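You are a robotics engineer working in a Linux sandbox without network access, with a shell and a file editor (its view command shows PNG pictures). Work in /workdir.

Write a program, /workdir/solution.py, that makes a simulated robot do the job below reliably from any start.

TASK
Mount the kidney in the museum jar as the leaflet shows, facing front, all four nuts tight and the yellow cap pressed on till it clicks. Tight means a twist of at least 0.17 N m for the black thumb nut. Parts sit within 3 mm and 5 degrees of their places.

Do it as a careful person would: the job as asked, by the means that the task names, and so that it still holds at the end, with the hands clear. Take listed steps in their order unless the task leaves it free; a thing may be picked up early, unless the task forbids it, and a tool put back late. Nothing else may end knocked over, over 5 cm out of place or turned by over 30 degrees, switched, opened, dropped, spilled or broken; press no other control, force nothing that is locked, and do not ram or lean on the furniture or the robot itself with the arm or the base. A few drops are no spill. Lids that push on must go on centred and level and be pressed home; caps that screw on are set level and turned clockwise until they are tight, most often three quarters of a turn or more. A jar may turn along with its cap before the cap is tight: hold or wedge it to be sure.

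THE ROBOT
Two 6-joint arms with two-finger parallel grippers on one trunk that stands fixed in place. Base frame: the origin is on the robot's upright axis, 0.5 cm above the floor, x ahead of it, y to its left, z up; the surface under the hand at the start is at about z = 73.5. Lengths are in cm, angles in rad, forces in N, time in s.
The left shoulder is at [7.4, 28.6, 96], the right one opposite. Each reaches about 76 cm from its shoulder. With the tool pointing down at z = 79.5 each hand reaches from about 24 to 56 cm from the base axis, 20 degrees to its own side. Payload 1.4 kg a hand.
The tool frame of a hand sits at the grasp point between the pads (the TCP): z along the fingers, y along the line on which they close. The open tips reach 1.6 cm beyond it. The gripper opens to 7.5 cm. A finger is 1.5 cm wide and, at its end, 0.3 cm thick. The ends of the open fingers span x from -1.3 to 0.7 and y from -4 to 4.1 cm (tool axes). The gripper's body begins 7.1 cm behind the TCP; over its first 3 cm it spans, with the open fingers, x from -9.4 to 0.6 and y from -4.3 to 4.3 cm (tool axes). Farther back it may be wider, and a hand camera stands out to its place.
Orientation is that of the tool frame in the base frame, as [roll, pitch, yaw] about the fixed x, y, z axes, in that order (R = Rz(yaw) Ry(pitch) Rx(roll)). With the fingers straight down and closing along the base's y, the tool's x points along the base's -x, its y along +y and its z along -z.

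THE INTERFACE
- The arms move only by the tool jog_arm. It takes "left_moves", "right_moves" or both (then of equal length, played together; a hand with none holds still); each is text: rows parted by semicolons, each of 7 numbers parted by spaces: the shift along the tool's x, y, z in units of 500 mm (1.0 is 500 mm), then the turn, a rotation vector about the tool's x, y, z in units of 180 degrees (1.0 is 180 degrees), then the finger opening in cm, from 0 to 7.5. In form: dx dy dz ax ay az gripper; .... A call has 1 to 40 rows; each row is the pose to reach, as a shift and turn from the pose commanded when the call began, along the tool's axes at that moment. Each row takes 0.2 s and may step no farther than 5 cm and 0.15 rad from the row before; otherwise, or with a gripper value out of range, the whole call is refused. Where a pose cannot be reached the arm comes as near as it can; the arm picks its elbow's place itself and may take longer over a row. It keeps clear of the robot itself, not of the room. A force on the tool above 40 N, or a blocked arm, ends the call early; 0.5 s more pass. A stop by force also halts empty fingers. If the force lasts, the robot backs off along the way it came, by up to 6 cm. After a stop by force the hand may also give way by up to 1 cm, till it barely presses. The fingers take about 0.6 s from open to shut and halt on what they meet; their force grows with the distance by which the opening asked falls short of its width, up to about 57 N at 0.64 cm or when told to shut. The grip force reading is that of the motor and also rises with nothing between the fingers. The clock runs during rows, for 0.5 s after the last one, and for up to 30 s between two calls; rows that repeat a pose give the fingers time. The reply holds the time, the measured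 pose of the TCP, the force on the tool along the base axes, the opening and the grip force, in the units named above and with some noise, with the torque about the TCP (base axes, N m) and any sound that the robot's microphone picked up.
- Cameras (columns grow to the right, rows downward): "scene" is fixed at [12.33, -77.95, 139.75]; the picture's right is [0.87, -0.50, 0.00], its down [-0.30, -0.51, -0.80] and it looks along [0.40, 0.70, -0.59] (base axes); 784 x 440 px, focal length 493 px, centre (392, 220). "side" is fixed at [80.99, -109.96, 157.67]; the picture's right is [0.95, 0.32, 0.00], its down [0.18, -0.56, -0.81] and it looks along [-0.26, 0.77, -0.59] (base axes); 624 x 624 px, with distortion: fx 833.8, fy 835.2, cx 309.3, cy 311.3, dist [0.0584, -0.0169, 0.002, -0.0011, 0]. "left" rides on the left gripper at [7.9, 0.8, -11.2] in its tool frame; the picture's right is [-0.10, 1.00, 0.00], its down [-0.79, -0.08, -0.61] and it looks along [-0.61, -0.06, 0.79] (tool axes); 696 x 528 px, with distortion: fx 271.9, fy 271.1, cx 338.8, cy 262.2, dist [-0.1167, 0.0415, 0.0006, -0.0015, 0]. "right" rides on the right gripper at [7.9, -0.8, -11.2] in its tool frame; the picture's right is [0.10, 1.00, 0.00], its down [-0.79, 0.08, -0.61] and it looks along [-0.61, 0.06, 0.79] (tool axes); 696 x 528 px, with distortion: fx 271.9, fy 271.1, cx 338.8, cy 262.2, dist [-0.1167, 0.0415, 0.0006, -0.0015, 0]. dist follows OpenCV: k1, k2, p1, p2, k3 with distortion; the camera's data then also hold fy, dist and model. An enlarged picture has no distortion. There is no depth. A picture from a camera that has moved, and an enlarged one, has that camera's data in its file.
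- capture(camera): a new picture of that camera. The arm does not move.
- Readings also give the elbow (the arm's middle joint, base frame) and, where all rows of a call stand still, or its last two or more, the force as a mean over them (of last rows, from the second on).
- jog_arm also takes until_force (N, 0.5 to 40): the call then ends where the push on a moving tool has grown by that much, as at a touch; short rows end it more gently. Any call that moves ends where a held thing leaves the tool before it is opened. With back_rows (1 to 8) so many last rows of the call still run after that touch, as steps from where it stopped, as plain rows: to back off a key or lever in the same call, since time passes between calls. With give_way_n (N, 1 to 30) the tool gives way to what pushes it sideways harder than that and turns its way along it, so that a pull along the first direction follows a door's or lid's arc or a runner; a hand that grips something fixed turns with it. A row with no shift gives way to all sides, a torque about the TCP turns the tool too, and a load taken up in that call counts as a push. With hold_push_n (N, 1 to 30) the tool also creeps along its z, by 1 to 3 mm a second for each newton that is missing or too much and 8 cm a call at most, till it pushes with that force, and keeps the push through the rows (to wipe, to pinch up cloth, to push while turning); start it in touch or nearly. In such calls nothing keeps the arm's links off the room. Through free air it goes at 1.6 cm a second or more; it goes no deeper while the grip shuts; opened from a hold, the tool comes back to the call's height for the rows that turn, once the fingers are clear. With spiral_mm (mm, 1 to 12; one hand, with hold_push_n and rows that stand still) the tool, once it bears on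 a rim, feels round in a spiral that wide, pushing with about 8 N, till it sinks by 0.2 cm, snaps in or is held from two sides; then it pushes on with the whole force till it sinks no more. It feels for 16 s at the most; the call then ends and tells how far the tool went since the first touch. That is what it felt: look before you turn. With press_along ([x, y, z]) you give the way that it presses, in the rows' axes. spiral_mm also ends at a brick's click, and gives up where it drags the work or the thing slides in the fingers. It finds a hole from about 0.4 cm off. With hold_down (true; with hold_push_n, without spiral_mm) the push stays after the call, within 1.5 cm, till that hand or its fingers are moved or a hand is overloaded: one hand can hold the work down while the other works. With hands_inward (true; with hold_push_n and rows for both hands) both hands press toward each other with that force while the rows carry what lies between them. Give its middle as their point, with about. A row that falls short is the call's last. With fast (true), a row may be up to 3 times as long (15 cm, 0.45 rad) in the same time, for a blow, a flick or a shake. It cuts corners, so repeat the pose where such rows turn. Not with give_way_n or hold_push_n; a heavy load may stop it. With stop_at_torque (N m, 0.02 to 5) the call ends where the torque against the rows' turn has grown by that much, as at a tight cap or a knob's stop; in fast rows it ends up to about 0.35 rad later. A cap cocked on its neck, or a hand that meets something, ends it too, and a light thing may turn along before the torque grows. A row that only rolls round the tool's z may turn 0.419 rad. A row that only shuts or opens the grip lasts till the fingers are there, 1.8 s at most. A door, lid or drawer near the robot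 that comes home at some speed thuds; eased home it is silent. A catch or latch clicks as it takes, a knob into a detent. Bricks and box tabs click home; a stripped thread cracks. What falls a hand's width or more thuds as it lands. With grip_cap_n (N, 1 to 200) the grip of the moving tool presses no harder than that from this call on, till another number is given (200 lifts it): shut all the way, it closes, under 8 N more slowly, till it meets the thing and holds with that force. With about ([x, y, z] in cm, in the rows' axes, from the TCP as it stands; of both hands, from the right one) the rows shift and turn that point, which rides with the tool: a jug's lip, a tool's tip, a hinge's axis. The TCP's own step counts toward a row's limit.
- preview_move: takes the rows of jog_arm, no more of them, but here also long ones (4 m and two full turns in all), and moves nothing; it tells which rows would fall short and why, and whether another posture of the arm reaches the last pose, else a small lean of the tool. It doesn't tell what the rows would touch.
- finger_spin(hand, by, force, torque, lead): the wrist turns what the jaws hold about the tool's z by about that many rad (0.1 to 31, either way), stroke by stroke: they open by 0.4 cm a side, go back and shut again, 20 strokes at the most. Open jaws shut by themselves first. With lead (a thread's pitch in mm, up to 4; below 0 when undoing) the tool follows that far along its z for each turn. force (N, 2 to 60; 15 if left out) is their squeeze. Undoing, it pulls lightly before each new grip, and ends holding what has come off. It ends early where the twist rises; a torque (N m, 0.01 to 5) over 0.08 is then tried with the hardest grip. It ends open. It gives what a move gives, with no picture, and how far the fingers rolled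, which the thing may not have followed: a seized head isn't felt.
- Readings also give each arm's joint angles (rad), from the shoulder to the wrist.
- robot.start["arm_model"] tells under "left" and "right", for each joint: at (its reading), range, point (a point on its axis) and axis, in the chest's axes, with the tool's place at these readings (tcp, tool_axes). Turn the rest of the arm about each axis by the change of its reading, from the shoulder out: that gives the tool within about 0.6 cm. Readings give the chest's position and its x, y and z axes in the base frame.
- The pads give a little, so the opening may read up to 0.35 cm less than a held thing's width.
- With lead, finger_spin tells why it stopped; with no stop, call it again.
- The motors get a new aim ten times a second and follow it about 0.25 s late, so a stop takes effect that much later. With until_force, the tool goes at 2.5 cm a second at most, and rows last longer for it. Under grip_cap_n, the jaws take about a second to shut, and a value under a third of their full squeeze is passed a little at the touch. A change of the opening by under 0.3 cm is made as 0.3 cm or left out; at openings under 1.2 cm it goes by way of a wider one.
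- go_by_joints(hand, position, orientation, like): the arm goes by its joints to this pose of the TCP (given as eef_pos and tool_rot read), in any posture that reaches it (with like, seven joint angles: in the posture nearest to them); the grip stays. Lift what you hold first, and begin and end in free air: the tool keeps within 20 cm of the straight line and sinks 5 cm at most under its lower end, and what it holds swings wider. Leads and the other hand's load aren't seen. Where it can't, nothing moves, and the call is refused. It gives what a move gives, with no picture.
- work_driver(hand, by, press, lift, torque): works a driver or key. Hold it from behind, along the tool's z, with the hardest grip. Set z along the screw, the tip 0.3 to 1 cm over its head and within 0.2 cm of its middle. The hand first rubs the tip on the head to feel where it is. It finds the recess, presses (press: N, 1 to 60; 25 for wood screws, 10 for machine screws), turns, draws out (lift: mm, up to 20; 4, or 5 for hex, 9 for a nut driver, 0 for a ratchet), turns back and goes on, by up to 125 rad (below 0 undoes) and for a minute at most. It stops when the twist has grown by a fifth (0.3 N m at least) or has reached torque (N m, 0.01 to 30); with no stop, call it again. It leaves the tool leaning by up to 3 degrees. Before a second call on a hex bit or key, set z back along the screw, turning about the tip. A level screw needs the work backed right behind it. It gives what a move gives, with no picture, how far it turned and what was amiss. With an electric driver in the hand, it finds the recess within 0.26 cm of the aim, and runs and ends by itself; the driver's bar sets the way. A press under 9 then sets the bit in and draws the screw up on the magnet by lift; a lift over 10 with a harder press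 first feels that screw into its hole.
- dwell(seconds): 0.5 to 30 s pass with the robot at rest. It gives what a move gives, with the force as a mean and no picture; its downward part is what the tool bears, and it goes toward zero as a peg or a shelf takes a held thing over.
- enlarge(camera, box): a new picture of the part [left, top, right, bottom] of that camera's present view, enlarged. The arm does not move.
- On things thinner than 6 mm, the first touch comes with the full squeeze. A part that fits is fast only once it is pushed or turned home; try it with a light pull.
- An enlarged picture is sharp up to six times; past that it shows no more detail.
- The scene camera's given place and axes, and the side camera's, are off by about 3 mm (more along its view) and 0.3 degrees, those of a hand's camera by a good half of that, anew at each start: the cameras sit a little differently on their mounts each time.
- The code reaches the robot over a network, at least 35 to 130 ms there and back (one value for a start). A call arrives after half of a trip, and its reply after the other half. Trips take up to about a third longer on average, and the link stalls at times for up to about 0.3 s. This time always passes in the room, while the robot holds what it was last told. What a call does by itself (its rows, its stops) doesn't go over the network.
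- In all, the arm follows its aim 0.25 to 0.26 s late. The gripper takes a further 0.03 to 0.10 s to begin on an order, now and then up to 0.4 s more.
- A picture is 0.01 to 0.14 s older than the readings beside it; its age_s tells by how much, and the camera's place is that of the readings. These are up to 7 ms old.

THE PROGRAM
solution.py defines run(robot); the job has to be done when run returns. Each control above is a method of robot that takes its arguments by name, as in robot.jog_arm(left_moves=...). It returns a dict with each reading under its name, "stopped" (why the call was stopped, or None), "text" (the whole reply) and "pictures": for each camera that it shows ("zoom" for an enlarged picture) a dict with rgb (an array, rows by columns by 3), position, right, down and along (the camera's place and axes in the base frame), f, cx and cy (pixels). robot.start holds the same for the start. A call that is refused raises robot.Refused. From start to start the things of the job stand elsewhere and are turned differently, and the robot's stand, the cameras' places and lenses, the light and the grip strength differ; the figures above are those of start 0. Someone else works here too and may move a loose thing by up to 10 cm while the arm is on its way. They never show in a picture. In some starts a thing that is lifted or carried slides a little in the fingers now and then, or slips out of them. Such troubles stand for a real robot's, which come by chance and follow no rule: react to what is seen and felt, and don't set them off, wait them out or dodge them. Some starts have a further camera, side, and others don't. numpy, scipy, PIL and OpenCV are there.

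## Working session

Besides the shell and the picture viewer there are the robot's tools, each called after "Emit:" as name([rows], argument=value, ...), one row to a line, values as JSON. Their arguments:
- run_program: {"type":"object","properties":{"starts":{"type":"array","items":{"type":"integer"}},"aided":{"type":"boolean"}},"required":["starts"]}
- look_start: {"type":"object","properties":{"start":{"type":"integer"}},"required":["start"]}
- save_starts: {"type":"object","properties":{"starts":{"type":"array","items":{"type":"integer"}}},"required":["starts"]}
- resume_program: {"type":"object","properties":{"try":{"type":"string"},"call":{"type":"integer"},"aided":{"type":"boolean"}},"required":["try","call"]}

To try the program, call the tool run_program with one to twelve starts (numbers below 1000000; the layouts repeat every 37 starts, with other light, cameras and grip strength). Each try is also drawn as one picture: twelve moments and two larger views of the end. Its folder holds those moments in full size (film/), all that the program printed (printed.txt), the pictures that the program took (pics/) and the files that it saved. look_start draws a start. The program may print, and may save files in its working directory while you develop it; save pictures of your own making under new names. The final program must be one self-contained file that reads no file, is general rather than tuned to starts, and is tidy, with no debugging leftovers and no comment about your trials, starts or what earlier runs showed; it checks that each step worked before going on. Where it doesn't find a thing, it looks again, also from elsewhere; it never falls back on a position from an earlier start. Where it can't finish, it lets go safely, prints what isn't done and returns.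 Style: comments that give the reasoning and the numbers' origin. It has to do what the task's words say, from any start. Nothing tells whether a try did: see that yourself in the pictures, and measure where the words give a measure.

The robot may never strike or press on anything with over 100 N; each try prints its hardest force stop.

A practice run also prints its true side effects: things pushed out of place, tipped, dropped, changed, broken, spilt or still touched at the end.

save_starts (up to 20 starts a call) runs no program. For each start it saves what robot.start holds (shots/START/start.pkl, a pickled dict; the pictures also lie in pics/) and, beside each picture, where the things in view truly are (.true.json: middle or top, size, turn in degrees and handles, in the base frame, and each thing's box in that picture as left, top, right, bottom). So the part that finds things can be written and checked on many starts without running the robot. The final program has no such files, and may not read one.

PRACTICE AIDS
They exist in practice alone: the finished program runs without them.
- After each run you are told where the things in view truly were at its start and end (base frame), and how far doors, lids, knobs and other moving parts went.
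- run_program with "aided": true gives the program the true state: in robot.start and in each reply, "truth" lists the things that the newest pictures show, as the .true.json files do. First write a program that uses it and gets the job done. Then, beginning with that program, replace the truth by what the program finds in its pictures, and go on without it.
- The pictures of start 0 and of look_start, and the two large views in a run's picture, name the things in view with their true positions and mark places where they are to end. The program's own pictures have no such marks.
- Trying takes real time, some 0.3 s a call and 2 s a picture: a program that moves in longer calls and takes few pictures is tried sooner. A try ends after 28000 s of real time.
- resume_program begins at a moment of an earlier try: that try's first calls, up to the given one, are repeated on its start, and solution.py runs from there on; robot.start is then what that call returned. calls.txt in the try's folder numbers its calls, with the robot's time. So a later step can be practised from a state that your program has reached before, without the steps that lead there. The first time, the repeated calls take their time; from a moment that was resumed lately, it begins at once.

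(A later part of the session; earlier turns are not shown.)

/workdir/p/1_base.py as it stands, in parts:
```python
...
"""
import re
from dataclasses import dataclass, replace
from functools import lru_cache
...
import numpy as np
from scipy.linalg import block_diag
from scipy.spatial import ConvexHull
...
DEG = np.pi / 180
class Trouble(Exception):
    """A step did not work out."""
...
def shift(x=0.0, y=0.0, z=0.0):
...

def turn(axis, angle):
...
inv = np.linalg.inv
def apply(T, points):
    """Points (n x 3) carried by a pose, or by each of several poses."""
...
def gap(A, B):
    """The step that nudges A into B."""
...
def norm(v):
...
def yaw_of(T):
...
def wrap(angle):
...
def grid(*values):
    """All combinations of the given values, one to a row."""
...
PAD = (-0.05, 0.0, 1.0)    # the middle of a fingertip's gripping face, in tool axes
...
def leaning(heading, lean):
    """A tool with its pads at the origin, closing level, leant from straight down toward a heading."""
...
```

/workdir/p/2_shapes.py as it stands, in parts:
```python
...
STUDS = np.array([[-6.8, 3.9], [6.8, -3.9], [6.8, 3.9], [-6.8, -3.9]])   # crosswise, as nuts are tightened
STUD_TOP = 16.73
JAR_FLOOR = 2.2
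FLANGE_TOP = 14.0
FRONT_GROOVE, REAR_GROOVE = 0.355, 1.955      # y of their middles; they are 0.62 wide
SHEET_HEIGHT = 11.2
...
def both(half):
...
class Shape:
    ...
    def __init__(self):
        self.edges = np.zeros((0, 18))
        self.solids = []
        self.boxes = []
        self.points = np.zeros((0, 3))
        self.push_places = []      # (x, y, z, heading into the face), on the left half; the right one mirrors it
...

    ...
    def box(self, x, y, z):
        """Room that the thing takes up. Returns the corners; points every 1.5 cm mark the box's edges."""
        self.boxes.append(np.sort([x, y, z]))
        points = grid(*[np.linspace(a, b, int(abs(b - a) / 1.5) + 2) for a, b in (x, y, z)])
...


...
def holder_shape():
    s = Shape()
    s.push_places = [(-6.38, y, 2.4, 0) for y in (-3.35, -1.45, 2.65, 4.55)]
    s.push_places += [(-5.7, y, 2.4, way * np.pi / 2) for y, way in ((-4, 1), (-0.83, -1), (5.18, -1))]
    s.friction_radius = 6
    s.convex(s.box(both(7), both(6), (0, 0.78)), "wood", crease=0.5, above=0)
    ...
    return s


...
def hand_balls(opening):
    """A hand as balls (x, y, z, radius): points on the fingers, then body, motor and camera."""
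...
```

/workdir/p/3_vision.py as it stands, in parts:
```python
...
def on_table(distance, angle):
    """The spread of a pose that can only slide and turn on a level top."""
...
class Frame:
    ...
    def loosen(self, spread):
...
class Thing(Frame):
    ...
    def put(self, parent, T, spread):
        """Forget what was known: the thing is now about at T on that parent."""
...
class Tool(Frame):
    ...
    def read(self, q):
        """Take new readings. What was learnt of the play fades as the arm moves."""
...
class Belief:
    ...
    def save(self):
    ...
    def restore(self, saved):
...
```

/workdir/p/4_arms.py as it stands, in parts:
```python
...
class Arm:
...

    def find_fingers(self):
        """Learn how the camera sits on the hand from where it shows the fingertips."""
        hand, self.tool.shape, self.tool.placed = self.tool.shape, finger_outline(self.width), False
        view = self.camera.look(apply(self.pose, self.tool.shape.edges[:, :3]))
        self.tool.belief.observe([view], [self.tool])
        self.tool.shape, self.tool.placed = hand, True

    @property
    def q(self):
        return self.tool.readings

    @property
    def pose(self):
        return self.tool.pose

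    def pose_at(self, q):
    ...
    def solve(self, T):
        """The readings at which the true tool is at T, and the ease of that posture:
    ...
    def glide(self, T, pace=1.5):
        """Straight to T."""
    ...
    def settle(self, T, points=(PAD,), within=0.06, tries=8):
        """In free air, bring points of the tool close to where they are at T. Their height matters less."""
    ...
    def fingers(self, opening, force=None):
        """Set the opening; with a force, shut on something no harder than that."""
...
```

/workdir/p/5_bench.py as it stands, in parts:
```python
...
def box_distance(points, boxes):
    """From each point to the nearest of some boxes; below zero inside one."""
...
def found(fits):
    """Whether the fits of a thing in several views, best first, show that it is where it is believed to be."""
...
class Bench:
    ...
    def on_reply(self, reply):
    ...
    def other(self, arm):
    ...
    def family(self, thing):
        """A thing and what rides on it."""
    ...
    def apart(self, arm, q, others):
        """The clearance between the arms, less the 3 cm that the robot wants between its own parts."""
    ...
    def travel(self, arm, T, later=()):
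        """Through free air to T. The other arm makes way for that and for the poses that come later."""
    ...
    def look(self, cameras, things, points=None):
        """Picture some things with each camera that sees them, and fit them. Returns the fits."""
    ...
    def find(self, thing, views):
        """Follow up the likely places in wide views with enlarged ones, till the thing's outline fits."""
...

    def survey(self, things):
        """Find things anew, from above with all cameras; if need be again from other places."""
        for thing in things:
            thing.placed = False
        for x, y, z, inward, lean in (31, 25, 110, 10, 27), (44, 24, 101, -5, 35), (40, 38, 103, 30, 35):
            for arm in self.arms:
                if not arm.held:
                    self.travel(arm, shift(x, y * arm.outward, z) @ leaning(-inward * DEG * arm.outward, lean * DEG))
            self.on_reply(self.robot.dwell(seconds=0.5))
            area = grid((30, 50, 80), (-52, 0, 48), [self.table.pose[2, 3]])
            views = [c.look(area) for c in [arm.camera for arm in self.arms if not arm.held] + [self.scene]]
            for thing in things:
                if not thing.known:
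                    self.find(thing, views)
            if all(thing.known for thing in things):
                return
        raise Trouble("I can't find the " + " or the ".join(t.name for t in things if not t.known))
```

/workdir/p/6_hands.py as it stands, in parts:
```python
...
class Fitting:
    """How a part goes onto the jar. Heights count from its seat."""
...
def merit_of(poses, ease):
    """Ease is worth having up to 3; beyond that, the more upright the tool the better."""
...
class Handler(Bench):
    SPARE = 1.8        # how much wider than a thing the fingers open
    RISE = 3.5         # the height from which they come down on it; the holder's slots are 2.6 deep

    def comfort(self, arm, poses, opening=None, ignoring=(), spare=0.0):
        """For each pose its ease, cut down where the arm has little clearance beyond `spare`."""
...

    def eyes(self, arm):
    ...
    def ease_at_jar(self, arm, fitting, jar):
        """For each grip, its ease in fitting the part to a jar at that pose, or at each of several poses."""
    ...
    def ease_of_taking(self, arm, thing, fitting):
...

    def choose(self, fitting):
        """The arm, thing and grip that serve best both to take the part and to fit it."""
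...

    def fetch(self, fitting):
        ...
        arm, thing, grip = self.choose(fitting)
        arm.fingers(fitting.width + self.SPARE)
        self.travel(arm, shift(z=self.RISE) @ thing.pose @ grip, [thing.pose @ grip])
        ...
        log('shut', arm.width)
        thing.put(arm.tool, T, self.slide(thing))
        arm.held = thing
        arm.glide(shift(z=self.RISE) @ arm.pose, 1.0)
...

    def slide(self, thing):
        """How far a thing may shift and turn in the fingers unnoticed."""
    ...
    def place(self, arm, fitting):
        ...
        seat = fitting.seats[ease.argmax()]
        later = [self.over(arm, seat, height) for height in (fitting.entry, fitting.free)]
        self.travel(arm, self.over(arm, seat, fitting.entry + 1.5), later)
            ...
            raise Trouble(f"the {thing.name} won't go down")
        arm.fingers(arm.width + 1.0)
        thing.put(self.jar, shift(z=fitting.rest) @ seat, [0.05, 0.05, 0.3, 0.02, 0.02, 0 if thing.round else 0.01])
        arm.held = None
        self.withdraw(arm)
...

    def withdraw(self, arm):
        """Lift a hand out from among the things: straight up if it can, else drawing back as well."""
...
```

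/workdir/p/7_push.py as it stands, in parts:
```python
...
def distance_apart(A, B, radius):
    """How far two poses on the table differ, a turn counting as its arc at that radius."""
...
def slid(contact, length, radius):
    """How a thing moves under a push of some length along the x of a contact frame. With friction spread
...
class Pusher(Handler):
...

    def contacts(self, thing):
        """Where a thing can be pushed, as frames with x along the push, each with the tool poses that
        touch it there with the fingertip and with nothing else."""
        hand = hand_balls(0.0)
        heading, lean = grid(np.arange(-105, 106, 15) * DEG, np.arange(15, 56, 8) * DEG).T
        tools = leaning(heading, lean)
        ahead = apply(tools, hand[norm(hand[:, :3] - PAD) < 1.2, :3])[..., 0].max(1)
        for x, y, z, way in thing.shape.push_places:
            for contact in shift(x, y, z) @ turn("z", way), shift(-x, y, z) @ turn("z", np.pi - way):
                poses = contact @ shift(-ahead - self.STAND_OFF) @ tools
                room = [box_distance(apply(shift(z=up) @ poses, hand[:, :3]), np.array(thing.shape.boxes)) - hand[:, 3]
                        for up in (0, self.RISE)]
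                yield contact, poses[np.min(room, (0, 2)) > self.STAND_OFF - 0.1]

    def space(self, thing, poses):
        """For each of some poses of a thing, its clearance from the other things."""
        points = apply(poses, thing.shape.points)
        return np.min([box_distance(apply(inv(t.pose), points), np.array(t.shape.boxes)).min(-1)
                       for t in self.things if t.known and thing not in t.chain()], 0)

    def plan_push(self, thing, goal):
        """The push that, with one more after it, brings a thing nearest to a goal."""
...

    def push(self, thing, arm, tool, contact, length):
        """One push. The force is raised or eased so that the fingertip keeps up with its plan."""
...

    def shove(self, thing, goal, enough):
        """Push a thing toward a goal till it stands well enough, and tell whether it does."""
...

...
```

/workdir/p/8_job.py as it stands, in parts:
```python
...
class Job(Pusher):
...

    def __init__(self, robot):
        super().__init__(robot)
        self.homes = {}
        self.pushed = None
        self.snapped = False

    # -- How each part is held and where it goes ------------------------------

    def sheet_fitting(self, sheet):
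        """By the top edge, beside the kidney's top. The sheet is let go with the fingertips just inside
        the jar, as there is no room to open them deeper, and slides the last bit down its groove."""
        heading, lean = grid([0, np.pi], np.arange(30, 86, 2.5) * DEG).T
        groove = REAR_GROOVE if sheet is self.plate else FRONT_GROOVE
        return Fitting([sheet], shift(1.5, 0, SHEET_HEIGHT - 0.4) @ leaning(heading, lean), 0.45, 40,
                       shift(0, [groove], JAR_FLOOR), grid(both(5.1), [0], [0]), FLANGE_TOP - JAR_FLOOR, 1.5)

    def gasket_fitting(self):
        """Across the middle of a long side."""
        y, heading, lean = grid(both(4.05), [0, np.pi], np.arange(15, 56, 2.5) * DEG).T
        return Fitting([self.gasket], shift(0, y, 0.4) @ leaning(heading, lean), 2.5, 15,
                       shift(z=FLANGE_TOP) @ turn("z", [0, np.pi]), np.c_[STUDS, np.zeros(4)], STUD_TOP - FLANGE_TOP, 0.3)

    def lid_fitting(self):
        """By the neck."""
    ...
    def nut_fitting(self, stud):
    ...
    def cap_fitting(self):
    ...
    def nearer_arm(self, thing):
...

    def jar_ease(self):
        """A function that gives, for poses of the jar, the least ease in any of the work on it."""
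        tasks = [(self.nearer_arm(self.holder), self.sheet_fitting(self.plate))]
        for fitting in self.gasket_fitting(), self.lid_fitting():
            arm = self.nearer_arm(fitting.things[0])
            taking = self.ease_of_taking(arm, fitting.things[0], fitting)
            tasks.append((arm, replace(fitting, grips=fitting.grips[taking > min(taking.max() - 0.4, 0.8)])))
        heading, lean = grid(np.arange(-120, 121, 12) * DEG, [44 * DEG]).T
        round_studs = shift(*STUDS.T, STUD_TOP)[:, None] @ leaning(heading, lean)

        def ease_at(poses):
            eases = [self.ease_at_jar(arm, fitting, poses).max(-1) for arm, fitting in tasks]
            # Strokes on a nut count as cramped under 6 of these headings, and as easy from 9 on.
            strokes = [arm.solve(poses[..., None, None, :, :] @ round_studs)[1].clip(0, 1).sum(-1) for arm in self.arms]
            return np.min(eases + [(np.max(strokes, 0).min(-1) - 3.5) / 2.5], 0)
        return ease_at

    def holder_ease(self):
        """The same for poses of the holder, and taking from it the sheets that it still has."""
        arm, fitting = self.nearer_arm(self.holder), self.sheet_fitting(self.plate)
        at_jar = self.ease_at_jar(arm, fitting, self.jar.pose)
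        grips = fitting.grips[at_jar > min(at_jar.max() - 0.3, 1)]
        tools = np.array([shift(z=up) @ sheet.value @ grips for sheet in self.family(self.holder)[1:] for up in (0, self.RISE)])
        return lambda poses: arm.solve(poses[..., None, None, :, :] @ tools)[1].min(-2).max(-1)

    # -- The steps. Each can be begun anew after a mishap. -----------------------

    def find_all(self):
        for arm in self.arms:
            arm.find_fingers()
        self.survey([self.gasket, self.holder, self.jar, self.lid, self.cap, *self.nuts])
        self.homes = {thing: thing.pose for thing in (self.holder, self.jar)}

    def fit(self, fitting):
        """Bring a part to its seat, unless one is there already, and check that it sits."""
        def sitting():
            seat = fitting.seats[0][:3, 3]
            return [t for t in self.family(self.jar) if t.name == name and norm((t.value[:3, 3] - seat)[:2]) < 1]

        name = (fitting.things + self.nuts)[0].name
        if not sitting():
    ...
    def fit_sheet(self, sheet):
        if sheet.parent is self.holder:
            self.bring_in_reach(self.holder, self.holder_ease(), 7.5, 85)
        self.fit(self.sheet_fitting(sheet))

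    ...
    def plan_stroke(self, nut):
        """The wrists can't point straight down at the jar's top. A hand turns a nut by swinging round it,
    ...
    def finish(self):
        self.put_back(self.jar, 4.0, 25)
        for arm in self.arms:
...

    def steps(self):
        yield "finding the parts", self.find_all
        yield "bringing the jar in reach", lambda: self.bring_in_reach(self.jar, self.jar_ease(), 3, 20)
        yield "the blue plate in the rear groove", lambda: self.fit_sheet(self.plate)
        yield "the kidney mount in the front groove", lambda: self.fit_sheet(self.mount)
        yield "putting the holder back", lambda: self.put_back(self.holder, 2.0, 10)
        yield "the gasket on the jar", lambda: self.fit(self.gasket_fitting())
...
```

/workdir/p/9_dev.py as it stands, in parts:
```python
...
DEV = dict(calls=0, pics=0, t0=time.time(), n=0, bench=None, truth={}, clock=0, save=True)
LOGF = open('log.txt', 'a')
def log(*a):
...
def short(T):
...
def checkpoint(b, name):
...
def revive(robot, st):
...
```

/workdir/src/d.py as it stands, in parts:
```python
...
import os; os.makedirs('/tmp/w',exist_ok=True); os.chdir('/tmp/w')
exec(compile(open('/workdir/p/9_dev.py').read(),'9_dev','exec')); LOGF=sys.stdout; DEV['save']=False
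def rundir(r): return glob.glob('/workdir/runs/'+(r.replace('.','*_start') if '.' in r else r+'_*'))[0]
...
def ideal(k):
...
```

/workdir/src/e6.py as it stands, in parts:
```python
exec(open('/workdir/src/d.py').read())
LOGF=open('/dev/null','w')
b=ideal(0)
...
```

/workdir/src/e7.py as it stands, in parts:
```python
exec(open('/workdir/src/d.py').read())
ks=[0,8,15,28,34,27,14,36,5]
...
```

View /workdir/v/a.jpg

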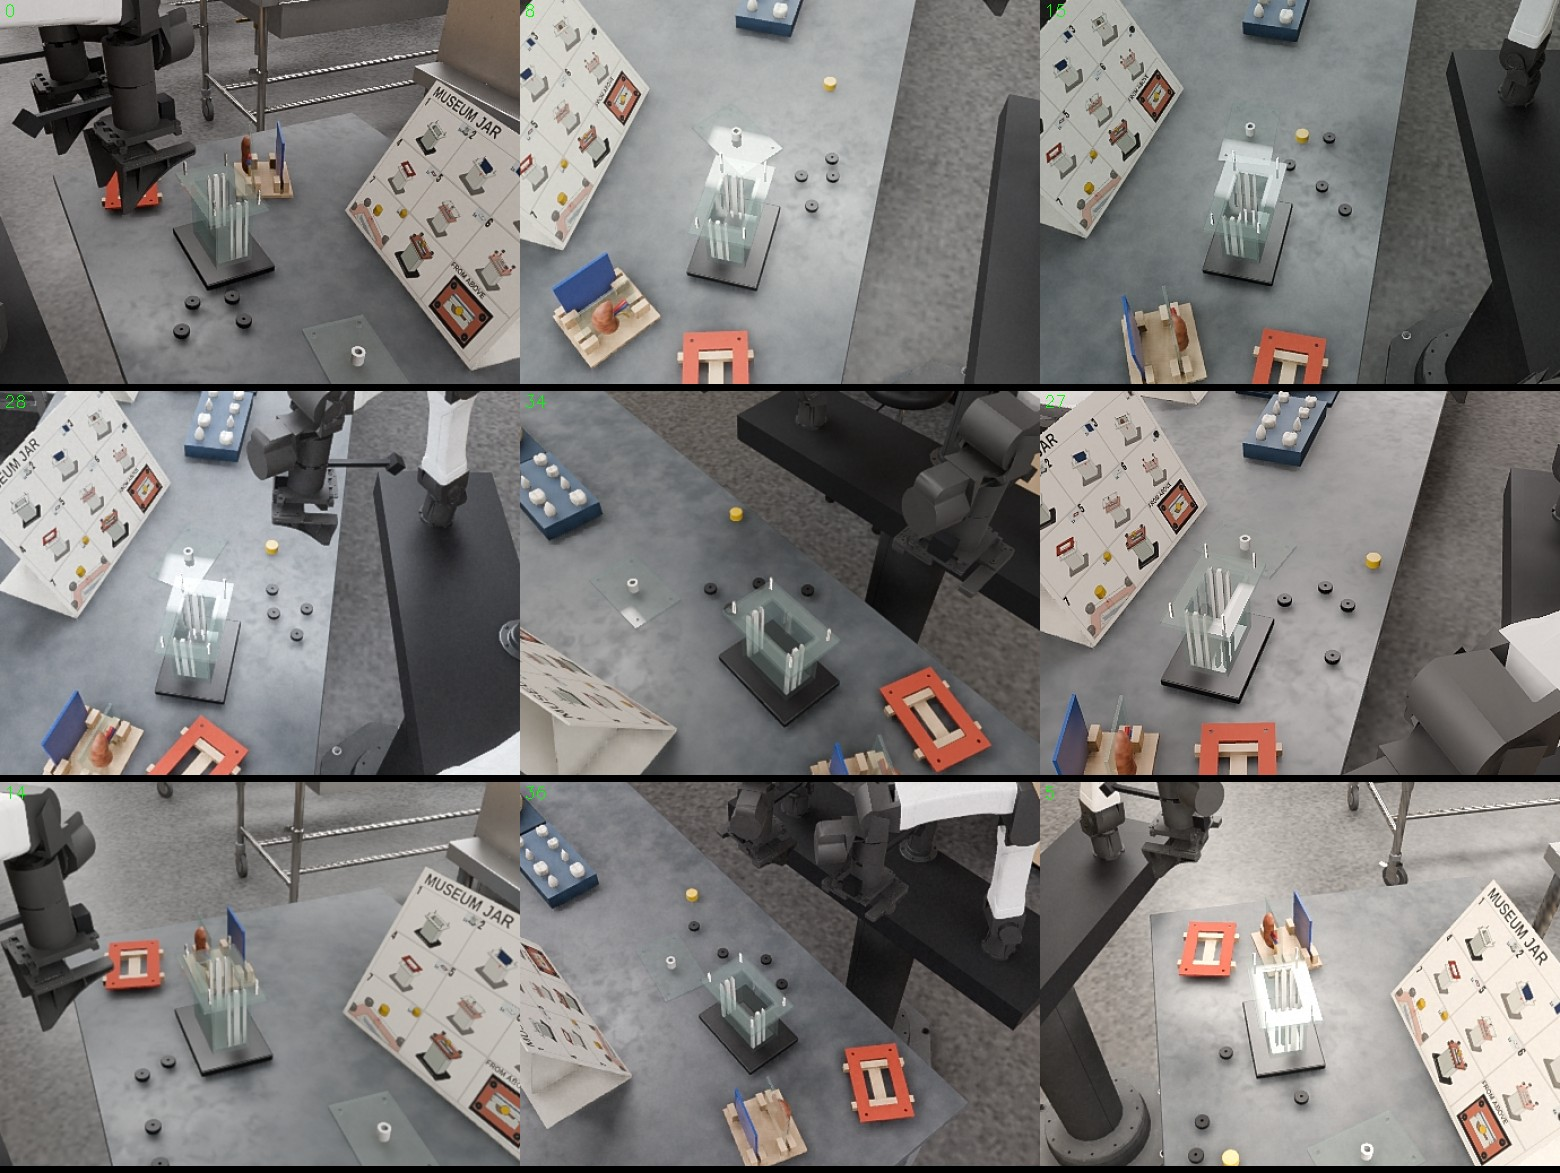

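```bash
cd /workdir && python3 - <<'E'
import re
def sub(f,a,b):
    s=open(f).read(); assert s.count(a)==1,(f,a,s.count(a)); open(f,'w').write(s.replace(a,b))
def between(f,a,b,new):
    s=open(f).read(); i=s.index(a); j=s.index(b,i); open(f,'w').write(s[:i]+new+s[j:])
open('src/ed.py','w').write('''
def sub(f,a,b):
    f='/workdir/p/'+f; s=open(f).read(); assert s.count(a)==1,(f,a,s.count(a)); open(f,'w').write(s.replace(a,b))
def between(f,a,b,new):
    f='/workdir/p/'+f; s=open(f).read(); i=s.index(a); j=s.index(b,i) if b else len(s); open(f,'w').write(s[:i]+new+s[j:])
''')
exec(open('src/ed.py').read())
sub('1_base.py','import re\n','import heapq\nimport re\n')
sub('1_base.py','from scipy.linalg','from scipy.interpolate import RegularGridInterpolator\nfrom scipy.linalg')
between('2_shapes.py','    s.push_places = [(-6.38, y','    s.friction_radius = 6','''    s.push_places = [(x, y, 2.4, way) for x, way in ((-6.38, 0), (-3.62, np.pi)) for y in (-3.35, -1.45, 2.65, 4.55)]
    s.push_places += [(-5.7, y, 2.4, way * np.pi / 2) for y, way in ((-4, 1), (-0.83, -1), (5.18, -1))]
''')
between('7_push.py','    def contacts','    def space','''    def contacts(self, thing):
        """Where a thing can be pushed, as frames with x into its face, each with the tool poses that
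        touch it there with the fingertip and with nothing else."""
        hand = hand_balls(0.0)
        heading, lean = grid(np.arange(-105, 106, 15) * DEG, np.arange(15, 56, 8) * DEG).T
        tools = leaning(heading, lean)
        ahead = apply(tools, hand[norm(hand[:, :3] - PAD) < 1.2, :3])[..., 0].max(1)
        for x, y, z, way in thing.shape.push_places:
            for contact in shift(x, y, z) @ turn("z", way), shift(-x, y, z) @ turn("z", np.pi - way):
                poses = contact @ shift(-ahead - self.STAND_OFF) @ tools
                room = [box_distance(apply(inv(t.pose) @ thing.pose @ shift(z=up) @ poses, hand[:, :3]), t.shape.boxes)
                        for up in (0, self.RISE) for t in self.family(thing)] - hand[:, 3]
                poses = poses[room.min((0, 2)) > self.STAND_OFF - 0.1]
                if len(poses):
                    yield contact, poses

''')
between('7_push.py','    def plan_push','    def push','''    def pusher_for(self, thing, path, tools):
        """The arm and the tool pose that can follow a thing along a path, if that is clear."""
        space = self.space(thing, path)
        if space.min() < min(space[0] - 0.01, 1.0):
            return None
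        options = []
        for arm in self.arms:
            ease = np.full(len(tools), np.inf)
            for T in *path[::-1], *shift(z=self.RISE) @ path[[0, -1]]:
                left = ease > 0
                ease[left] = np.minimum(ease[left], self.comfort(arm, T @ tools[left], 0.0, self.family(thing), 0.5) - 0.3)
            merit = merit_of(tools, ease)
            options.append((merit.max(), arm, tools[merit.argmax()]))
        merit, arm, tool = max(options, key=lambda option: option[0])
        return (arm, tool) if merit > -np.inf else None

    def plan_push(self, thing, lack):
        """Search, best first, for a few pushes after which the thing's pose lacks least. Returns the first."""
        radius, contacts = thing.shape.friction_radius, list(self.contacts(thing))
        # The fingertip holds on a face when it pushes up to about this far askew.
        skews, lengths = grid(np.array([0, -12, 12, -24, 24]) * DEG, (1.2, 2, 3, 4.5, 6)).T
        lines = np.array([contact @ turn("z", skews) for contact, _ in contacts])
        moves = np.array([[slid(line, length, radius) for line, length in zip(row, lengths)] for row in lines])
        queue, reached = [], []

        def go_on_from(T, effort, first):
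            reached.append((T, effort, first))
            for i, (_, tools) in enumerate(contacts):
                if max(arm.solve(T @ tools)[1].max() for arm in self.arms) > 0.4:
                    efforts = effort + 0.2 + 0.2 * abs(skews) + 0.02 * lengths
                    for j, cost in enumerate(lack(T @ moves[i]) + efforts):
                        heapq.heappush(queue, (cost, efforts[j], len(reached) - 1, i, j))

        go_on_from(thing.pose, 0, None)
        for _ in range(1500):
            if not queue or len(reached) > 40:
                break
            _, effort, before, i, j = heapq.heappop(queue)
            T, _, first = reached[before]
            path = T @ slid(lines[i, j], np.linspace(0, lengths[j], 3), radius)
            if min(distance_apart(path[-1], other[0], radius) for other in reached) > 0.5:
                pusher = self.pusher_for(thing, path, contacts[i][1])
                if pusher:
                    go_on_from(path[-1], effort, first or (*pusher, lines[i, j], lengths[j]))
        log('plan', len(reached), _, lack(thing.pose), min((lack(r[0]) + r[1], r[1]) for r in reached))
        return min(reached, key=lambda r: lack(r[0]) + r[1])[2]

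''')
between('7_push.py','    def shove',None,'''    def shove(self, thing, lack):
        """Push a thing till its pose lacks less than 1, or no push helps."""
        for _ in range(10):
            plan = lack(thing.pose) > 1 and self.plan_push(thing, lack)
            if not plan:
                break
            self.push(thing, *plan)

    def away(self, thing, poses):
        """How far poses are shifted (x, y) and turned from where a thing stood."""
        home = self.homes[thing]
        return np.concatenate([(poses - home)[..., :2, 3], wrap(yaw_of(poses) - yaw_of(home))[..., None]], -1)

    def bring_in_reach(self, thing, ease_at, distance, angle):
        """Move a thing, as little as will do and within these limits, to where the work on it is easy."""
        axes = [np.linspace(-distance, distance, 5)] * 2 + [np.arange(-angle, angle + 1, 5) * DEG]
        x, y, yaw = grid(*axes).T
        merit = ease_at(shift(x, y) @ self.homes[thing] @ turn("z", yaw))
        wanted = min(merit.max() + 0.3, 2)
        between = RegularGridInterpolator(axes, merit.reshape(5, 5, -1), bounds_error=False, fill_value=None)

        def lack(poses):
            away = self.away(thing, poses)
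            far = np.maximum(norm(away[..., :2]) / distance, abs(away[..., 2]) / (angle * DEG))
            return (wanted - between(away).reshape(far.shape)).clip(0, None) + 0.3 * far + 8 * (far - 1).clip(0, None)
        self.shove(thing, lack)

    def put_back(self, thing, share):
        """Things may end 5 cm and 30 degrees from where they stood: bring one within a share of that."""
        def far(poses):
            away = self.away(thing, poses)
            return ((norm(away[..., :2]) / 5) ** 4 + (away[..., 2] / (30 * DEG)) ** 4) ** 0.25

        self.shove(thing, lambda poses: (1 + 4 * (far(poses) - share)).clip(0, None))
        if far(thing.pose) > 0.92:
            raise Trouble(f"I can't get the {thing.name} back to its place")


''')
for f in '5_bench.py','7_push.py':
    s=open('p/'+f).read(); s=s.replace('np.array(t.shape.boxes)','t.shape.boxes').replace('np.array(thing.shape.boxes)','thing.shape.boxes'); open('p/'+f,'w').write(s)
sub('2_shapes.py','        self.boxes = []\n','        self.boxes = np.zeros((0, 3, 2))\n')
sub('2_shapes.py','self.boxes.append(np.sort([x, y, z]))','self.boxes = np.vstack([self.boxes, [np.sort([x, y, z])]])')
between('8_job.py','    def sheet_fitting','    def gasket_fitting','''    def sheet_fitting(self, sheet):
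        """By the top edge, where the hand keeps clear of the kidney and of the jar's studs. There is no
        room to open the fingers inside the jar, so the sheet slides the last bit down its groove alone."""
        x, heading, lean = grid((-3.5, -1.5, 1.5, 3.5), (0, np.pi), np.arange(30, 88, 3) * DEG).T
        grips, hand = shift(x, 0, SHEET_HEIGHT - 0.45) @ leaning(heading, lean), hand_balls(1.1)
        seat, free = shift(0, REAR_GROOVE if sheet is self.plate else FRONT_GROOVE, JAR_FLOOR), 2.0
        room = np.minimum(box_distance(apply(shift(z=free) @ seat @ grips, hand[:, :3]), self.jar.shape.boxes),
                          box_distance(apply(grips, hand[:, :3]), sheet.shape.boxes)) - hand[:, 3]
        return Fitting([sheet], grips[room.min(1) > 0.1], 0.45, 50, seat[None], grid(both(5.1), [0], [0]),
                       FLANGE_TOP - JAR_FLOOR, free)

''')
between('8_job.py','    def jar_ease','    # -- The steps','''    def jar_ease(self):
        """A function that gives, for poses of the jar, the least ease in any of the work on it."""
        tasks = []
        for fitting in *map(self.sheet_fitting, (self.plate, self.mount)), self.gasket_fitting(), self.lid_fitting():
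            ease, arm, thing, _ = self.best_grip(fitting)
            if ease < self.EASY:
                arm = self.nearer_arm(thing)
            if ease > self.EASY or thing.parent is not self.holder:
                taking = self.ease_of_taking(arm, thing, fitting)
                fitting = replace(fitting, grips=fitting.grips[taking > min(taking.max() - 0.4, self.EASY)])
            tasks.append((arm, fitting))
        heading, lean = grid(np.arange(-120, 121, 12) * DEG, [44 * DEG]).T
        round_studs = shift(*STUDS.T, STUD_TOP)[:, None] @ leaning(heading, lean)

        def ease_at(poses):
            eases = [self.ease_at_jar(arm, fitting, poses).max(-1) for arm, fitting in tasks]
            # A stroke on a nut takes 4 of these headings at least.
            strokes = [arm.solve(poses[..., None, None, :, :] @ round_studs)[1].clip(0, 1).sum(-1) for arm in self.arms]
            return np.min(eases + [(np.max(strokes, 0).min(-1) - 3) / 2.5], 0)
        return ease_at

    def turn_jar(self):
        ease_at = self.jar_ease()
        if ease_at(self.jar.pose) < self.EASY:
            self.bring_in_reach(self.jar, ease_at, 3, 20)

    def turn_holder(self):
        """Turn the holder so that the nearer arm can take its sheets with grips that also do at the jar."""
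        arm, tools = self.nearer_arm(self.holder), []
        for sheet in self.family(self.holder)[1:]:
            fitting = self.sheet_fitting(sheet)
            at_jar = self.ease_at_jar(arm, fitting, self.jar.pose)
            grips = fitting.grips[at_jar > min(at_jar.max() - 0.3, self.EASY)]
            tools.append(shift(z=[[0], [self.RISE]]) @ sheet.value @ grips)

        def ease_at(poses):
            return np.min([arm.solve(poses[..., None, None, :, :] @ t)[1].min(-2).max(-1) for t in tools], 0)
        self.bring_in_reach(self.holder, ease_at, 6, 85)

''')
sub('8_job.py','''        if sheet.parent is self.holder:
            self.bring_in_reach(self.holder, self.holder_ease(), 7.5, 85)
        self.fit(self.sheet_fitting(sheet))''','''        fitting = self.sheet_fitting(sheet)
        if sheet.parent is self.holder and self.best_grip(fitting)[0] < self.EASY:
            self.turn_holder()
        self.fit(fitting)''')
sub('8_job.py','lambda: self.bring_in_reach(self.jar, self.jar_ease(), 3, 20)','self.turn_jar')
sub('8_job.py','self.put_back(self.holder, 2.0, 10)','self.put_back(self.holder, 0.6)')
sub('8_job.py','self.put_back(self.jar, 4.0, 25)','self.put_back(self.jar, 0.85)')
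between('6_hands.py','    def choose','        arm.fingers(fitting.width + self.SPARE)','''    def best_grip(self, fitting):
        """The ease, arm, thing and grip that serve best both to take the part and to fit it."""
        options = []
        for arm in self.arms:
            at_jar = self.ease_at_jar(arm, fitting, self.jar.pose)
            for thing in fitting.things:
                ease = np.minimum(at_jar, self.ease_of_taking(arm, thing, fitting))
                merit = merit_of(fitting.grips, ease)
                options.append((merit.max(), ease[merit.argmax()], arm, thing, fitting.grips[merit.argmax()]))
        return max(options, key=lambda option: option[0])[1:]

    def fetch(self, fitting):
        """Come down on a part from above, looking on the way, shut the fingers on it and lift it."""
        ease, arm, thing, grip = self.best_grip(fitting)
        log('grip', arm.side, ease, short(grip))
        if ease <= 0.1:
            raise Trouble(f"neither hand can bring the {thing.name} to the jar")
''')
sub('6_hands.py','''    SPARE = 1.8 ''','''    EASY = 0.7         # the ease that leaves room for the corrections of a fine move
    SPARE = 1.8 ''')
E
cat > src/plan.py <<'E'
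exec(open('/workdir/src/d.py').read())
if len(sys.argv)>3: LOGF=open('/dev/null','w')
rng=np.random.default_rng(0)
def fake(self,thing,arm,tool,contact,length):
    log(arm.side,short(contact),length)
    thing.value=thing.value@slid(contact@turn('z',rng.normal()*.08),length,thing.shape.friction_radius*rng.uniform(.85,1.2)); out.append(arm.side[0])
Pusher.push=fake
def off(b,t): s=gap(b.homes[t],t.pose); return '(%.1f %3.0f)'%(norm(s[:2]),s[5]/DEG)
def fit(b,f):
    e,a,t,g=b.best_grip(f)
    if e<=.1: out.append('FAIL')
    else:
        f1=replace(f,grips=g[None]); out.append('%s%.0f:%.1f/%.1f'%(a.side[0],np.arccos(-g[2,2])/DEG,b.ease_of_taking(a,t,f1)[0],b.ease_at_jar(a,f1,b.jar.pose)[0]))
    t.put(b.jar,shift(z=f.rest)@f.seats[0],np.zeros(6)); return t
for k in map(int,sys.argv[1:]):
    b=ideal(k); b.homes={t:t.pose for t in (b.jar,b.holder)}; out=['%2d'%k]; t0=time.time()
    e=b.jar_ease(); out.append('J%.1f'%e(b.jar.pose)); b.turn_jar(); out.append(off(b,b.jar)+'%.1f'%e(b.jar.pose))
    b.fit=lambda f: fit(b,f)
    out.append('H'); b.fit_sheet(b.plate); b.fit_sheet(b.mount); out.append(off(b,b.holder))
    try: b.put_back(b.holder,.6)
    except Trouble: out.append('FAIL')
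    out.append(off(b,b.holder)); fit(b,b.gasket_fitting()); fit(b,b.lid_fitting()); out.append('|')
    for s in STUDS:
        n=fit(b,b.nut_fitting(s)); out[-1]=out[-1].split(':')[0]
        try: a,l,h=b.plan_stroke(n); out[-1]+='%s%.0f'%(a.side[0].upper(),np.ptp(h)/DEG)
        except Trouble: out.append('FAIL')
        n.value=shift(z=-.48)@n.value
    fit(b,b.cap_fitting())
    print(' '.join(out),'%.0fs'%(time.time()-t0),flush=True)
E
export OMP_NUM_THREADS=1; (timeout 560 python3 src/plan.py $(seq 0 18) > /tmp/a.txt 2>&1 & timeout 560 python3 src/plan.py $(seq 19 36) > /tmp/b.txt 2>&1; wait); cat /tmp/a.txt /tmp/b.txt
```

```text
 0 J2.0 (0.0  -0)2.0 H l l l87:1.9/2.2 l69:5.6/3.3 (6.6  51) l l (0.7  12) r38:1.7/6.8 r24:9.3/3.1 | l36L128 r20R216 r24R152 r32L152 r24:3.4/4.4 42s
 1 J2.0 (0.0   0)2.0 H l66:5.0/3.8 l60:6.1/3.9 (0.0  -0) (0.0  -0) r38:1.7/1.7 r40:3.1/3.5 | l40L112 r20R168 r32R120 r24R144 r28:3.4/3.4 4s
 2 J1.2 (0.0   0)1.2 H l l75:2.3/3.1 l69:3.3/3.1 (1.2   8) (1.2   8) r35:1.7/1.9 r36:3.5/3.1 | l36L128 r20R152 r36R128 l28L152 r36:3.2/3.9 8s
 3 J2.4 (0.0   0)2.4 H l l81:3.3/2.9 l54:3.5/5.6 (2.2  33) l (2.6   8) l15:1.8/2.0 r36:3.8/3.2 | l24L152 r24R152 r36R128 l20L200 r36:4.0/3.4 13s
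 4 J2.4 (0.0  -0)2.4 H l l66:3.2/5.2 l39:4.9/3.3 (3.9  30) l (0.8   6) l15:1.8/2.6 r44:9.6/3.4 | l20L160 l28L144 l36L112 l20L216 l32:3.4/7.6 15s
 5 J-0.6 r (2.1 -16)0.8 H l60:6.2/3.7 l51:7.9/3.0 (0.0   0) (0.0   0) l28:1.7/1.8 FAIL | l36L136 r32R136 r48R96 r40L160 r44:6.6/3.9 33s
 6 J1.1 (0.0   0)1.1 H l l l75:0.6/1.1 l75:5.9/2.6 (2.9  39) l (2.7  10) l30:1.7/1.7 r52:5.0/3.6 | l36L128 l32L128 l44R96 l20L160 l40:3.2/7.6 15s
 7 J2.0 (0.0   0)2.0 H l l75:2.2/3.6 l57:5.4/3.3 (1.2   8) (1.2   8) l20:1.8/2.2 r32:6.1/3.2 | l28L144 r20R176 r28R136 l20L192 r32:3.7/4.4 8s
 8 J0.9 (0.0  -0)0.9 H l l l l FAIL FAIL (5.9  38) FAIL (5.9  38) l55:1.3/1.9 r48:4.9/3.5 | l48L96 r28R136 r44R104 r40L128 r40:7.3/3.3 51s
 9 J0.1 (0.0  -0)0.1 H l l l84:2.7/1.9 l81:3.0/2.0 (2.1  46) l (1.9  17) l52:1.7/1.5 r56:0.7/0.3 | l44L104 r36R128 r48R80 r48L136 r48:5.6/3.3 23s
10 J1.4 (0.0   0)1.4 H l87:0.9/1.4 l72:3.1/3.2 (0.0   0) (0.0   0) l28:1.7/2.1 r36:12.7/3.4 | l32L128 r20R160 r32R128 l32L168 r36:3.3/4.6 5s
11 J2.0 (0.0  -0)2.0 H r75:2.2/3.0 l66:3.8/3.2 (0.0  -0) (0.0  -0) r15:1.8/3.0 r20:10.2/3.2 | r32R128 r20R216 r20R160 r20L152 r20:10.8/4.2 4s
12 J1.5 (0.0   0)1.5 H l87:1.2/1.3 l78:2.2/2.0 (0.0   0) (0.0   0) r30:1.7/6.1 r24:10.8/3.1 | r36L112 r20R216 r20R152 r28L152 r24:3.5/4.3 4s
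13 J1.6 (0.0   0)1.6 H l57:4.1/3.4 l51:7.3/3.5 (0.0   0) (0.0   0) l25:1.8/1.9 r32:4.6/3.3 | l28L144 r20R168 r32R128 r36L176 r32:3.1/3.8 4s
14 J-4.2 l (1.6  11)0.8 H l l l84:2.8/2.0 l81:5.5/2.1 (5.0  46) l l (1.6   5) l55:1.3/1.7 r44:7.8/3.2 | l48L96 r28R144 r44R104 l32L136 r44:6.5/4.1 36s
15 J-5.8 r l (0.8  20)0.9 H l l l81:3.1/3.8 l75:7.5/3.9 (3.3  24) l (1.3   3) l50:1.4/2.0 r44:8.4/3.6 | l44L96 r28R136 r44R104 r40L136 r40:7.9/3.0 30s
16 J1.8 (0.0  -0)1.8 H l l81:1.9/1.9 l66:4.2/3.3 (1.2   9) (1.2   9) l25:1.8/2.1 r32:9.8/3.0 | l32L128 r20R160 r32R136 l36L184 l28:3.2/3.0 8s
17 J1.6 (0.0   0)1.6 H l l l75:2.1/4.5 l51:4.5/3.0 (4.0  31) l (1.6   0) l23:1.8/2.0 r40:3.9/3.5 | l28L144 r20R160 r36R120 l20L184 r36:7.3/4.6 24s
18 J1.1 (0.0   0)1.1 H l84:2.5/1.2 l84:2.5/1.1 (0.0  -0) (0.0  -0) r20:1.8/3.0 r28:10.2/3.1 | r40L104 r20R200 r24R144 r28L136 r28:5.7/4.6 4s
19 J2.5 (0.0  -0)2.5 H l l l l l75:2.2/2.7 l63:4.5/3.0 (3.5  41) l (2.0  17) l18:1.8/2.0 r36:10.0/3.2 | l28L144 r20R152 r32R136 l20L192 l28:3.1/5.4 57s
20 J1.2 (0.0  -0)1.2 H l l78:2.0/2.4 l72:4.1/3.2 (2.5  33) l (0.7   0) l33:1.7/1.8 r36:3.9/3.9 | l36L128 r20R168 r32R128 l24L152 r36:4.2/4.6 15s
21 J1.5 (0.0   0)1.5 H l l72:3.1/3.7 l66:4.1/3.6 (3.2  31) l (1.0   6) r35:1.7/1.8 r36:7.5/3.5 | l40L120 r20R160 r36R120 l28L144 r32:4.1/3.1 20s
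22 J1.2 (0.0   0)1.2 H l l81:2.0/2.6 l78:2.4/2.8 (0.6   6) (0.6   6) r35:1.7/1.8 r40:3.5/5.0 | l44L104 r20R160 r36R120 r36L136 r36:3.6/4.1 7s
23 J1.1 (0.0  -0)1.1 H l l87:2.5/2.8 l78:3.4/3.0 (0.6   6) (0.6   6) r25:1.8/3.9 r52:0.5/4.8 | r36R104 r20R208 r24R144 r24R144 r24:3.8/3.8 7s
24 J0.0 r (2.9   4)1.2 H l l l l84:3.2/2.9 l78:5.8/3.2 (3.3  47) l l (1.8  -3) r45:1.7/1.9 r40:3.1/4.3 | l48L104 r24R144 r40R120 r36L136 r40:3.3/4.6 29s
25 J3.6 (0.0   0)3.6 H l l69:3.0/4.2 l42:5.5/3.1 (0.6   6) (0.6   6) l15:1.8/3.4 r52:4.7/3.9 | l20L168 l20L176 l28L136 l40L208 r44:4.0/3.0 8s
26 J3.2 (0.0   0)3.2 H l l45:1.4/1.4 l51:3.4/3.1 (3.0  17) l (1.3   4) l15:1.8/3.3 l40:3.9/4.8 | l20L168 l20L192 l28L136 l32L216 l24:3.0/6.7 14s
27 J-3.0 r l r (3.1   6)0.7 H l l l81:3.3/1.0 l75:5.2/1.7 (3.6  23) l (1.3   3) l43:1.7/1.9 r56:1.0/1.1 | l40L112 l36L120 l48R72 l36L152 l40:3.4/5.3 32s
28 J1.2 (0.0   0)1.2 H l l l81:2.9/1.6 l75:4.1/2.2 (3.4  55) l l l (1.8   1) l43:1.7/2.1 r32:11.5/3.0 | l40L120 r20R168 r32R128 l32L152 r32:4.2/3.2 27s
29 J1.6 (0.0   0)1.6 H r72:2.1/4.6 r69:3.0/5.1 (0.0   0) (0.0   0) l33:1.7/2.2 r24:10.4/3.0 | l36L128 r20R200 r24R152 l24L160 r24:3.9/3.3 5s
30 J1.6 (0.0   0)1.6 H l l87:1.7/2.0 l78:2.6/2.6 (3.1  27) l l (1.4  11) r28:1.7/4.1 r28:3.1/3.7 | r40L112 r20R192 r28R144 r28L144 r28:4.9/4.2 16s
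31 J0.1 r (2.0  11)1.5 H l l87:1.7/2.8 l75:3.0/2.8 (2.7  18) l (2.3  10) r45:1.7/4.1 r32:4.3/3.0 | l44L104 r20R152 r36R128 l32L128 r32:3.5/3.2 19s
32 J2.0 (0.0   0)2.0 H r78:1.3/2.6 r72:3.6/3.3 (0.0  -0) (0.0  -0) l20:1.8/2.3 r36:9.1/3.3 | l28L144 r20R160 r36R128 l32L200 r36:9.0/4.6 4s
33 J1.4 (0.0  -0)1.4 H r69:3.2/3.8 r60:2.9/5.4 (0.0  -0) (0.0  -0) r18:1.8/3.8 r20:7.9/3.2 | r28R136 r20R216 r20R176 r20R184 r20:9.6/5.3 4s
34 J2.4 (0.0  -0)2.4 H l l l75:1.9/2.7 l69:3.7/3.1 (4.3  50) l l (1.4  11) l20:1.8/2.1 r40:11.3/3.2 | l28L136 l24L152 r36R120 l32L192 r40:4.0/3.6 22s
35 J1.4 (0.0   0)1.4 H l l81:2.3/1.4 l75:4.0/2.8 (1.2   9) (1.2   9) l33:1.7/1.8 r52:5.3/2.6 | l36L120 l32L128 l44R80 l32L160 r52:1.3/2.7 8s
36 J1.4 (0.0   0)1.4 H l l l81:2.4/1.4 l75:5.0/2.6 (5.8  50) l l l (1.6   8) l35:1.7/1.9 r40:11.6/3.1 | l36L120 r24R144 r40R120 l32L160 r40:7.0/3.5 30s
```

```bash
cd /workdir && python3 - <<'E'
exec(open('src/ed.py').read())
between('5_bench.py','    def survey',None,'''    def survey(self, things):
        """From above, with all cameras, check that things are where they were, and find those that
        aren't; if need be, look again from other places."""
        free = [arm for arm in self.arms if not arm.held]
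        cameras, unchecked = [arm.camera for arm in free] + [self.scene], [t for t in things if t.known]
        for x, y, z, inward, lean in (31, 25, 110, 10, 27), (44, 24, 101, -5, 35), (40, 38, 103, 30, 35):
            for arm in free:
                T = shift(x, y * arm.outward, z) @ leaning(-inward * DEG * arm.outward, lean * DEG)
                if len(free) == 2 or self.apart(arm, arm.solve(T)[0], self.other(arm).q) > 3:
                    self.travel(arm, T)
            while unchecked:
                thing = unchecked.pop(0)
                thing.loosen(on_table(0.4, 0 if thing.round else 0.04))
                thing.placed = found(self.look(cameras, self.family(thing))[thing])
            if not all(thing.known for thing in things):
                self.on_reply(self.robot.dwell(seconds=0.5))
                views = [c.look(grid((30, 50, 80), (-52, 0, 48), [self.table.pose[2, 3]])) for c in cameras]
                for thing in things:
                    if not thing.known:
                        self.find(thing, views)
            if all(thing.known for thing in things):
                return
        raise Trouble("I can't find the " + " or the ".join(t.name for t in things if not t.known))


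''')
sub('6_hands.py','''        thing.put(arm.tool, T, self.slide(thing))
''','''        self.landings = [(thing.parent, thing.value)]
        thing.put(arm.tool, T, self.slide(thing))
''')
sub('6_hands.py','''        later = [self.over''','''        self.landings[1:] = [(self.jar, shift(z=fitting.rest) @ seat)]
        later = [self.over''')
sub('6_hands.py','''        arm.fingers(arm.width + 1.0)
        thing.put(self.jar, shift(z=fitting.rest) @ seat, [0.05, 0.05, 0.3, 0.02, 0.02, 0 if thing.round else 0.01])
''','''        arm.fingers(fitting.width + 0.65)
        thing.put(*self.landings[1], [0.05, 0.05, 0.3, 0.02, 0.02, 0 if thing.round else 0.01])
''')
sub('6_hands.py','''    def comfort(''','''    def __init__(self, robot):
        super().__init__(robot)
        self.landings = []     # where the held part came from and where it goes, each as (parent, pose)

    def comfort(''')
sub('7_push.py','''    def contacts(''','''    def __init__(self, robot):
        super().__init__(robot)
        self.homes = {}        # where the things that get pushed have to end
        self.pushed = None     # the one that is being pushed just now

    def contacts(''')
sub('8_job.py','''        self.homes = {}
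        self.pushed = None
''','')
between('8_job.py','    def find_all','    def fit(','''    def find_fingers(self):
        for arm in self.arms:
            arm.find_fingers()

    def find_all(self):
        """Find what stands on the table. Where someone else has moved a thing, that is its place from now on."""
        before = {thing: thing.pose for thing in self.homes if thing is not self.pushed}
        things = [self.gasket, self.holder, self.jar, self.lid, self.cap, *self.nuts]
        self.survey([thing for thing in things if thing.parent is self.table or not thing.placed])
        for thing in self.holder, self.jar:
            if thing not in self.homes or thing in before and norm((thing.pose - before[thing])[:2, 3]) > 2.5:
                self.homes[thing] = thing.pose
        self.pushed = None

''')
sub('8_job.py','''        yield "finding the parts", self.find_all''','''        yield "finding the fingertips", self.find_fingers
        yield "finding the parts", self.find_all''')
sub('8_job.py','''        fitting = self.sheet_fitting(sheet)
        if sheet.parent is self.holder and''','''        if not sheet.known:
            raise Trouble(f"the {sheet.name} has fallen, and can't be taken up lying flat")
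        fitting = self.sheet_fitting(sheet)
        if sheet.parent is self.holder and''')
s=open('p/8_job.py').read().rstrip('\n')+'''

    # -- Mishaps -----------------------------------------------------------------

    def trace(self, thing, arm):
        """Look whether a part that has slipped out lies on its seat or back where it came from."""
        last = thing.pose
        thing.placed = False
        for parent, T in self.landings:
            if norm((parent.pose @ T - last)[:2, 3]) < 2:
                saved = self.belief.save()
                thing.put(parent, T, on_table(0.6, 0 if thing.round else 0.06) if parent is self.table else self.slide(thing))
                if found(self.look(self.eyes(arm), self.family(thing if parent is self.table else parent))[thing]):
                    return
                self.belief.restore(saved)

    def recover(self):
        """Get the hands out from among the things, and find out anew where everything is."""
        self.on_reply(self.robot.dwell(seconds=1.5))
        for arm in self.arms:
            thing = arm.held
            if thing and arm.width < 0.08:
                arm.held = None
                arm.fingers(4.5)
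                self.trace(thing, arm)
            elif thing:
                thing.loosen(2 * self.slide(thing))
            elif arm.opening < arm.width - 0.1:
                arm.fingers(min(arm.width + 1.2, 7.5))
            if self.room(arm, arm.q, ignoring=[self.other(arm)]) < 2:
                self.withdraw(arm)
        self.find_all()

    def attempt(self, step):
        """Do a step, beginning it anew after a mishap. Tells whether it got done."""
        for tries in range(5):
            try:
                if tries:
                    self.recover()
                step()
                return True
            except (Trouble, self.robot.Refused) as trouble:
                print(f"Mishap: {trouble}")
        return False

    def set_down(self, arm):
        """Put a held part back where it came from, and let go."""
        if arm.held:
            parent, T = self.landings[0]
            tool = parent.pose @ T @ inv(arm.held.value)
            self.travel(arm, shift(z=self.RISE) @ tool)
            arm.settle(shift(z=self.RISE) @ tool)
            arm.glide(tool, 0.7)
            arm.held.put(parent, T, self.slide(arm.held))
            arm.held = None
        arm.fingers(min(arm.width + 1.2, 7.5))
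        self.withdraw(arm)

    def give_up(self):
        for action in self.set_down, self.park:
            for arm in self.arms:
                try:
                    action(arm)
                except (Trouble, self.robot.Refused) as trouble:
                    print(f"Mishap: {trouble}")


def run(robot):
    job = Job(robot)
    steps = list(job.steps())
    for done, (_, step) in enumerate(steps):
        if not job.attempt(step):
            job.give_up()
            print("Not done: " + "; ".join(name for name, _ in steps[done:]))
            return
    print("The kidney is mounted and the jar is closed.")
'''
open('p/8_job.py','w').write(s)
open('p/9_dev.py','a').write('''
_attempt = Job.attempt


def attempt(s, step):
    DEV['step'] = DEV.get('step', -1) + 1
    log('===== STEP', DEV['step'], list(s.steps())[DEV['step']][0], 'clock', DEV['clock'])
    if DEV['step'] > 1: checkpoint(s, '%02d' % DEV['step'])
    return _attempt(s, step)


Job.attempt = attempt


def part(robot, first, last, cp=None):
    b = revive(robot, cp) if cp else Job(robot); DEV['step'] = first - 1
    for name, step in list(b.steps())[first:last + 1]:
        if not b.attempt(step): print('FAILED', name); break
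    return b

''')
E
cat > t1.py <<'E'
def run(robot):
    Job.recover=lambda s: sys.exit('stop')
    try: part(robot,0,5)
    except SystemExit: pass
E
./mk t1.py
```

```text
(no output)
```

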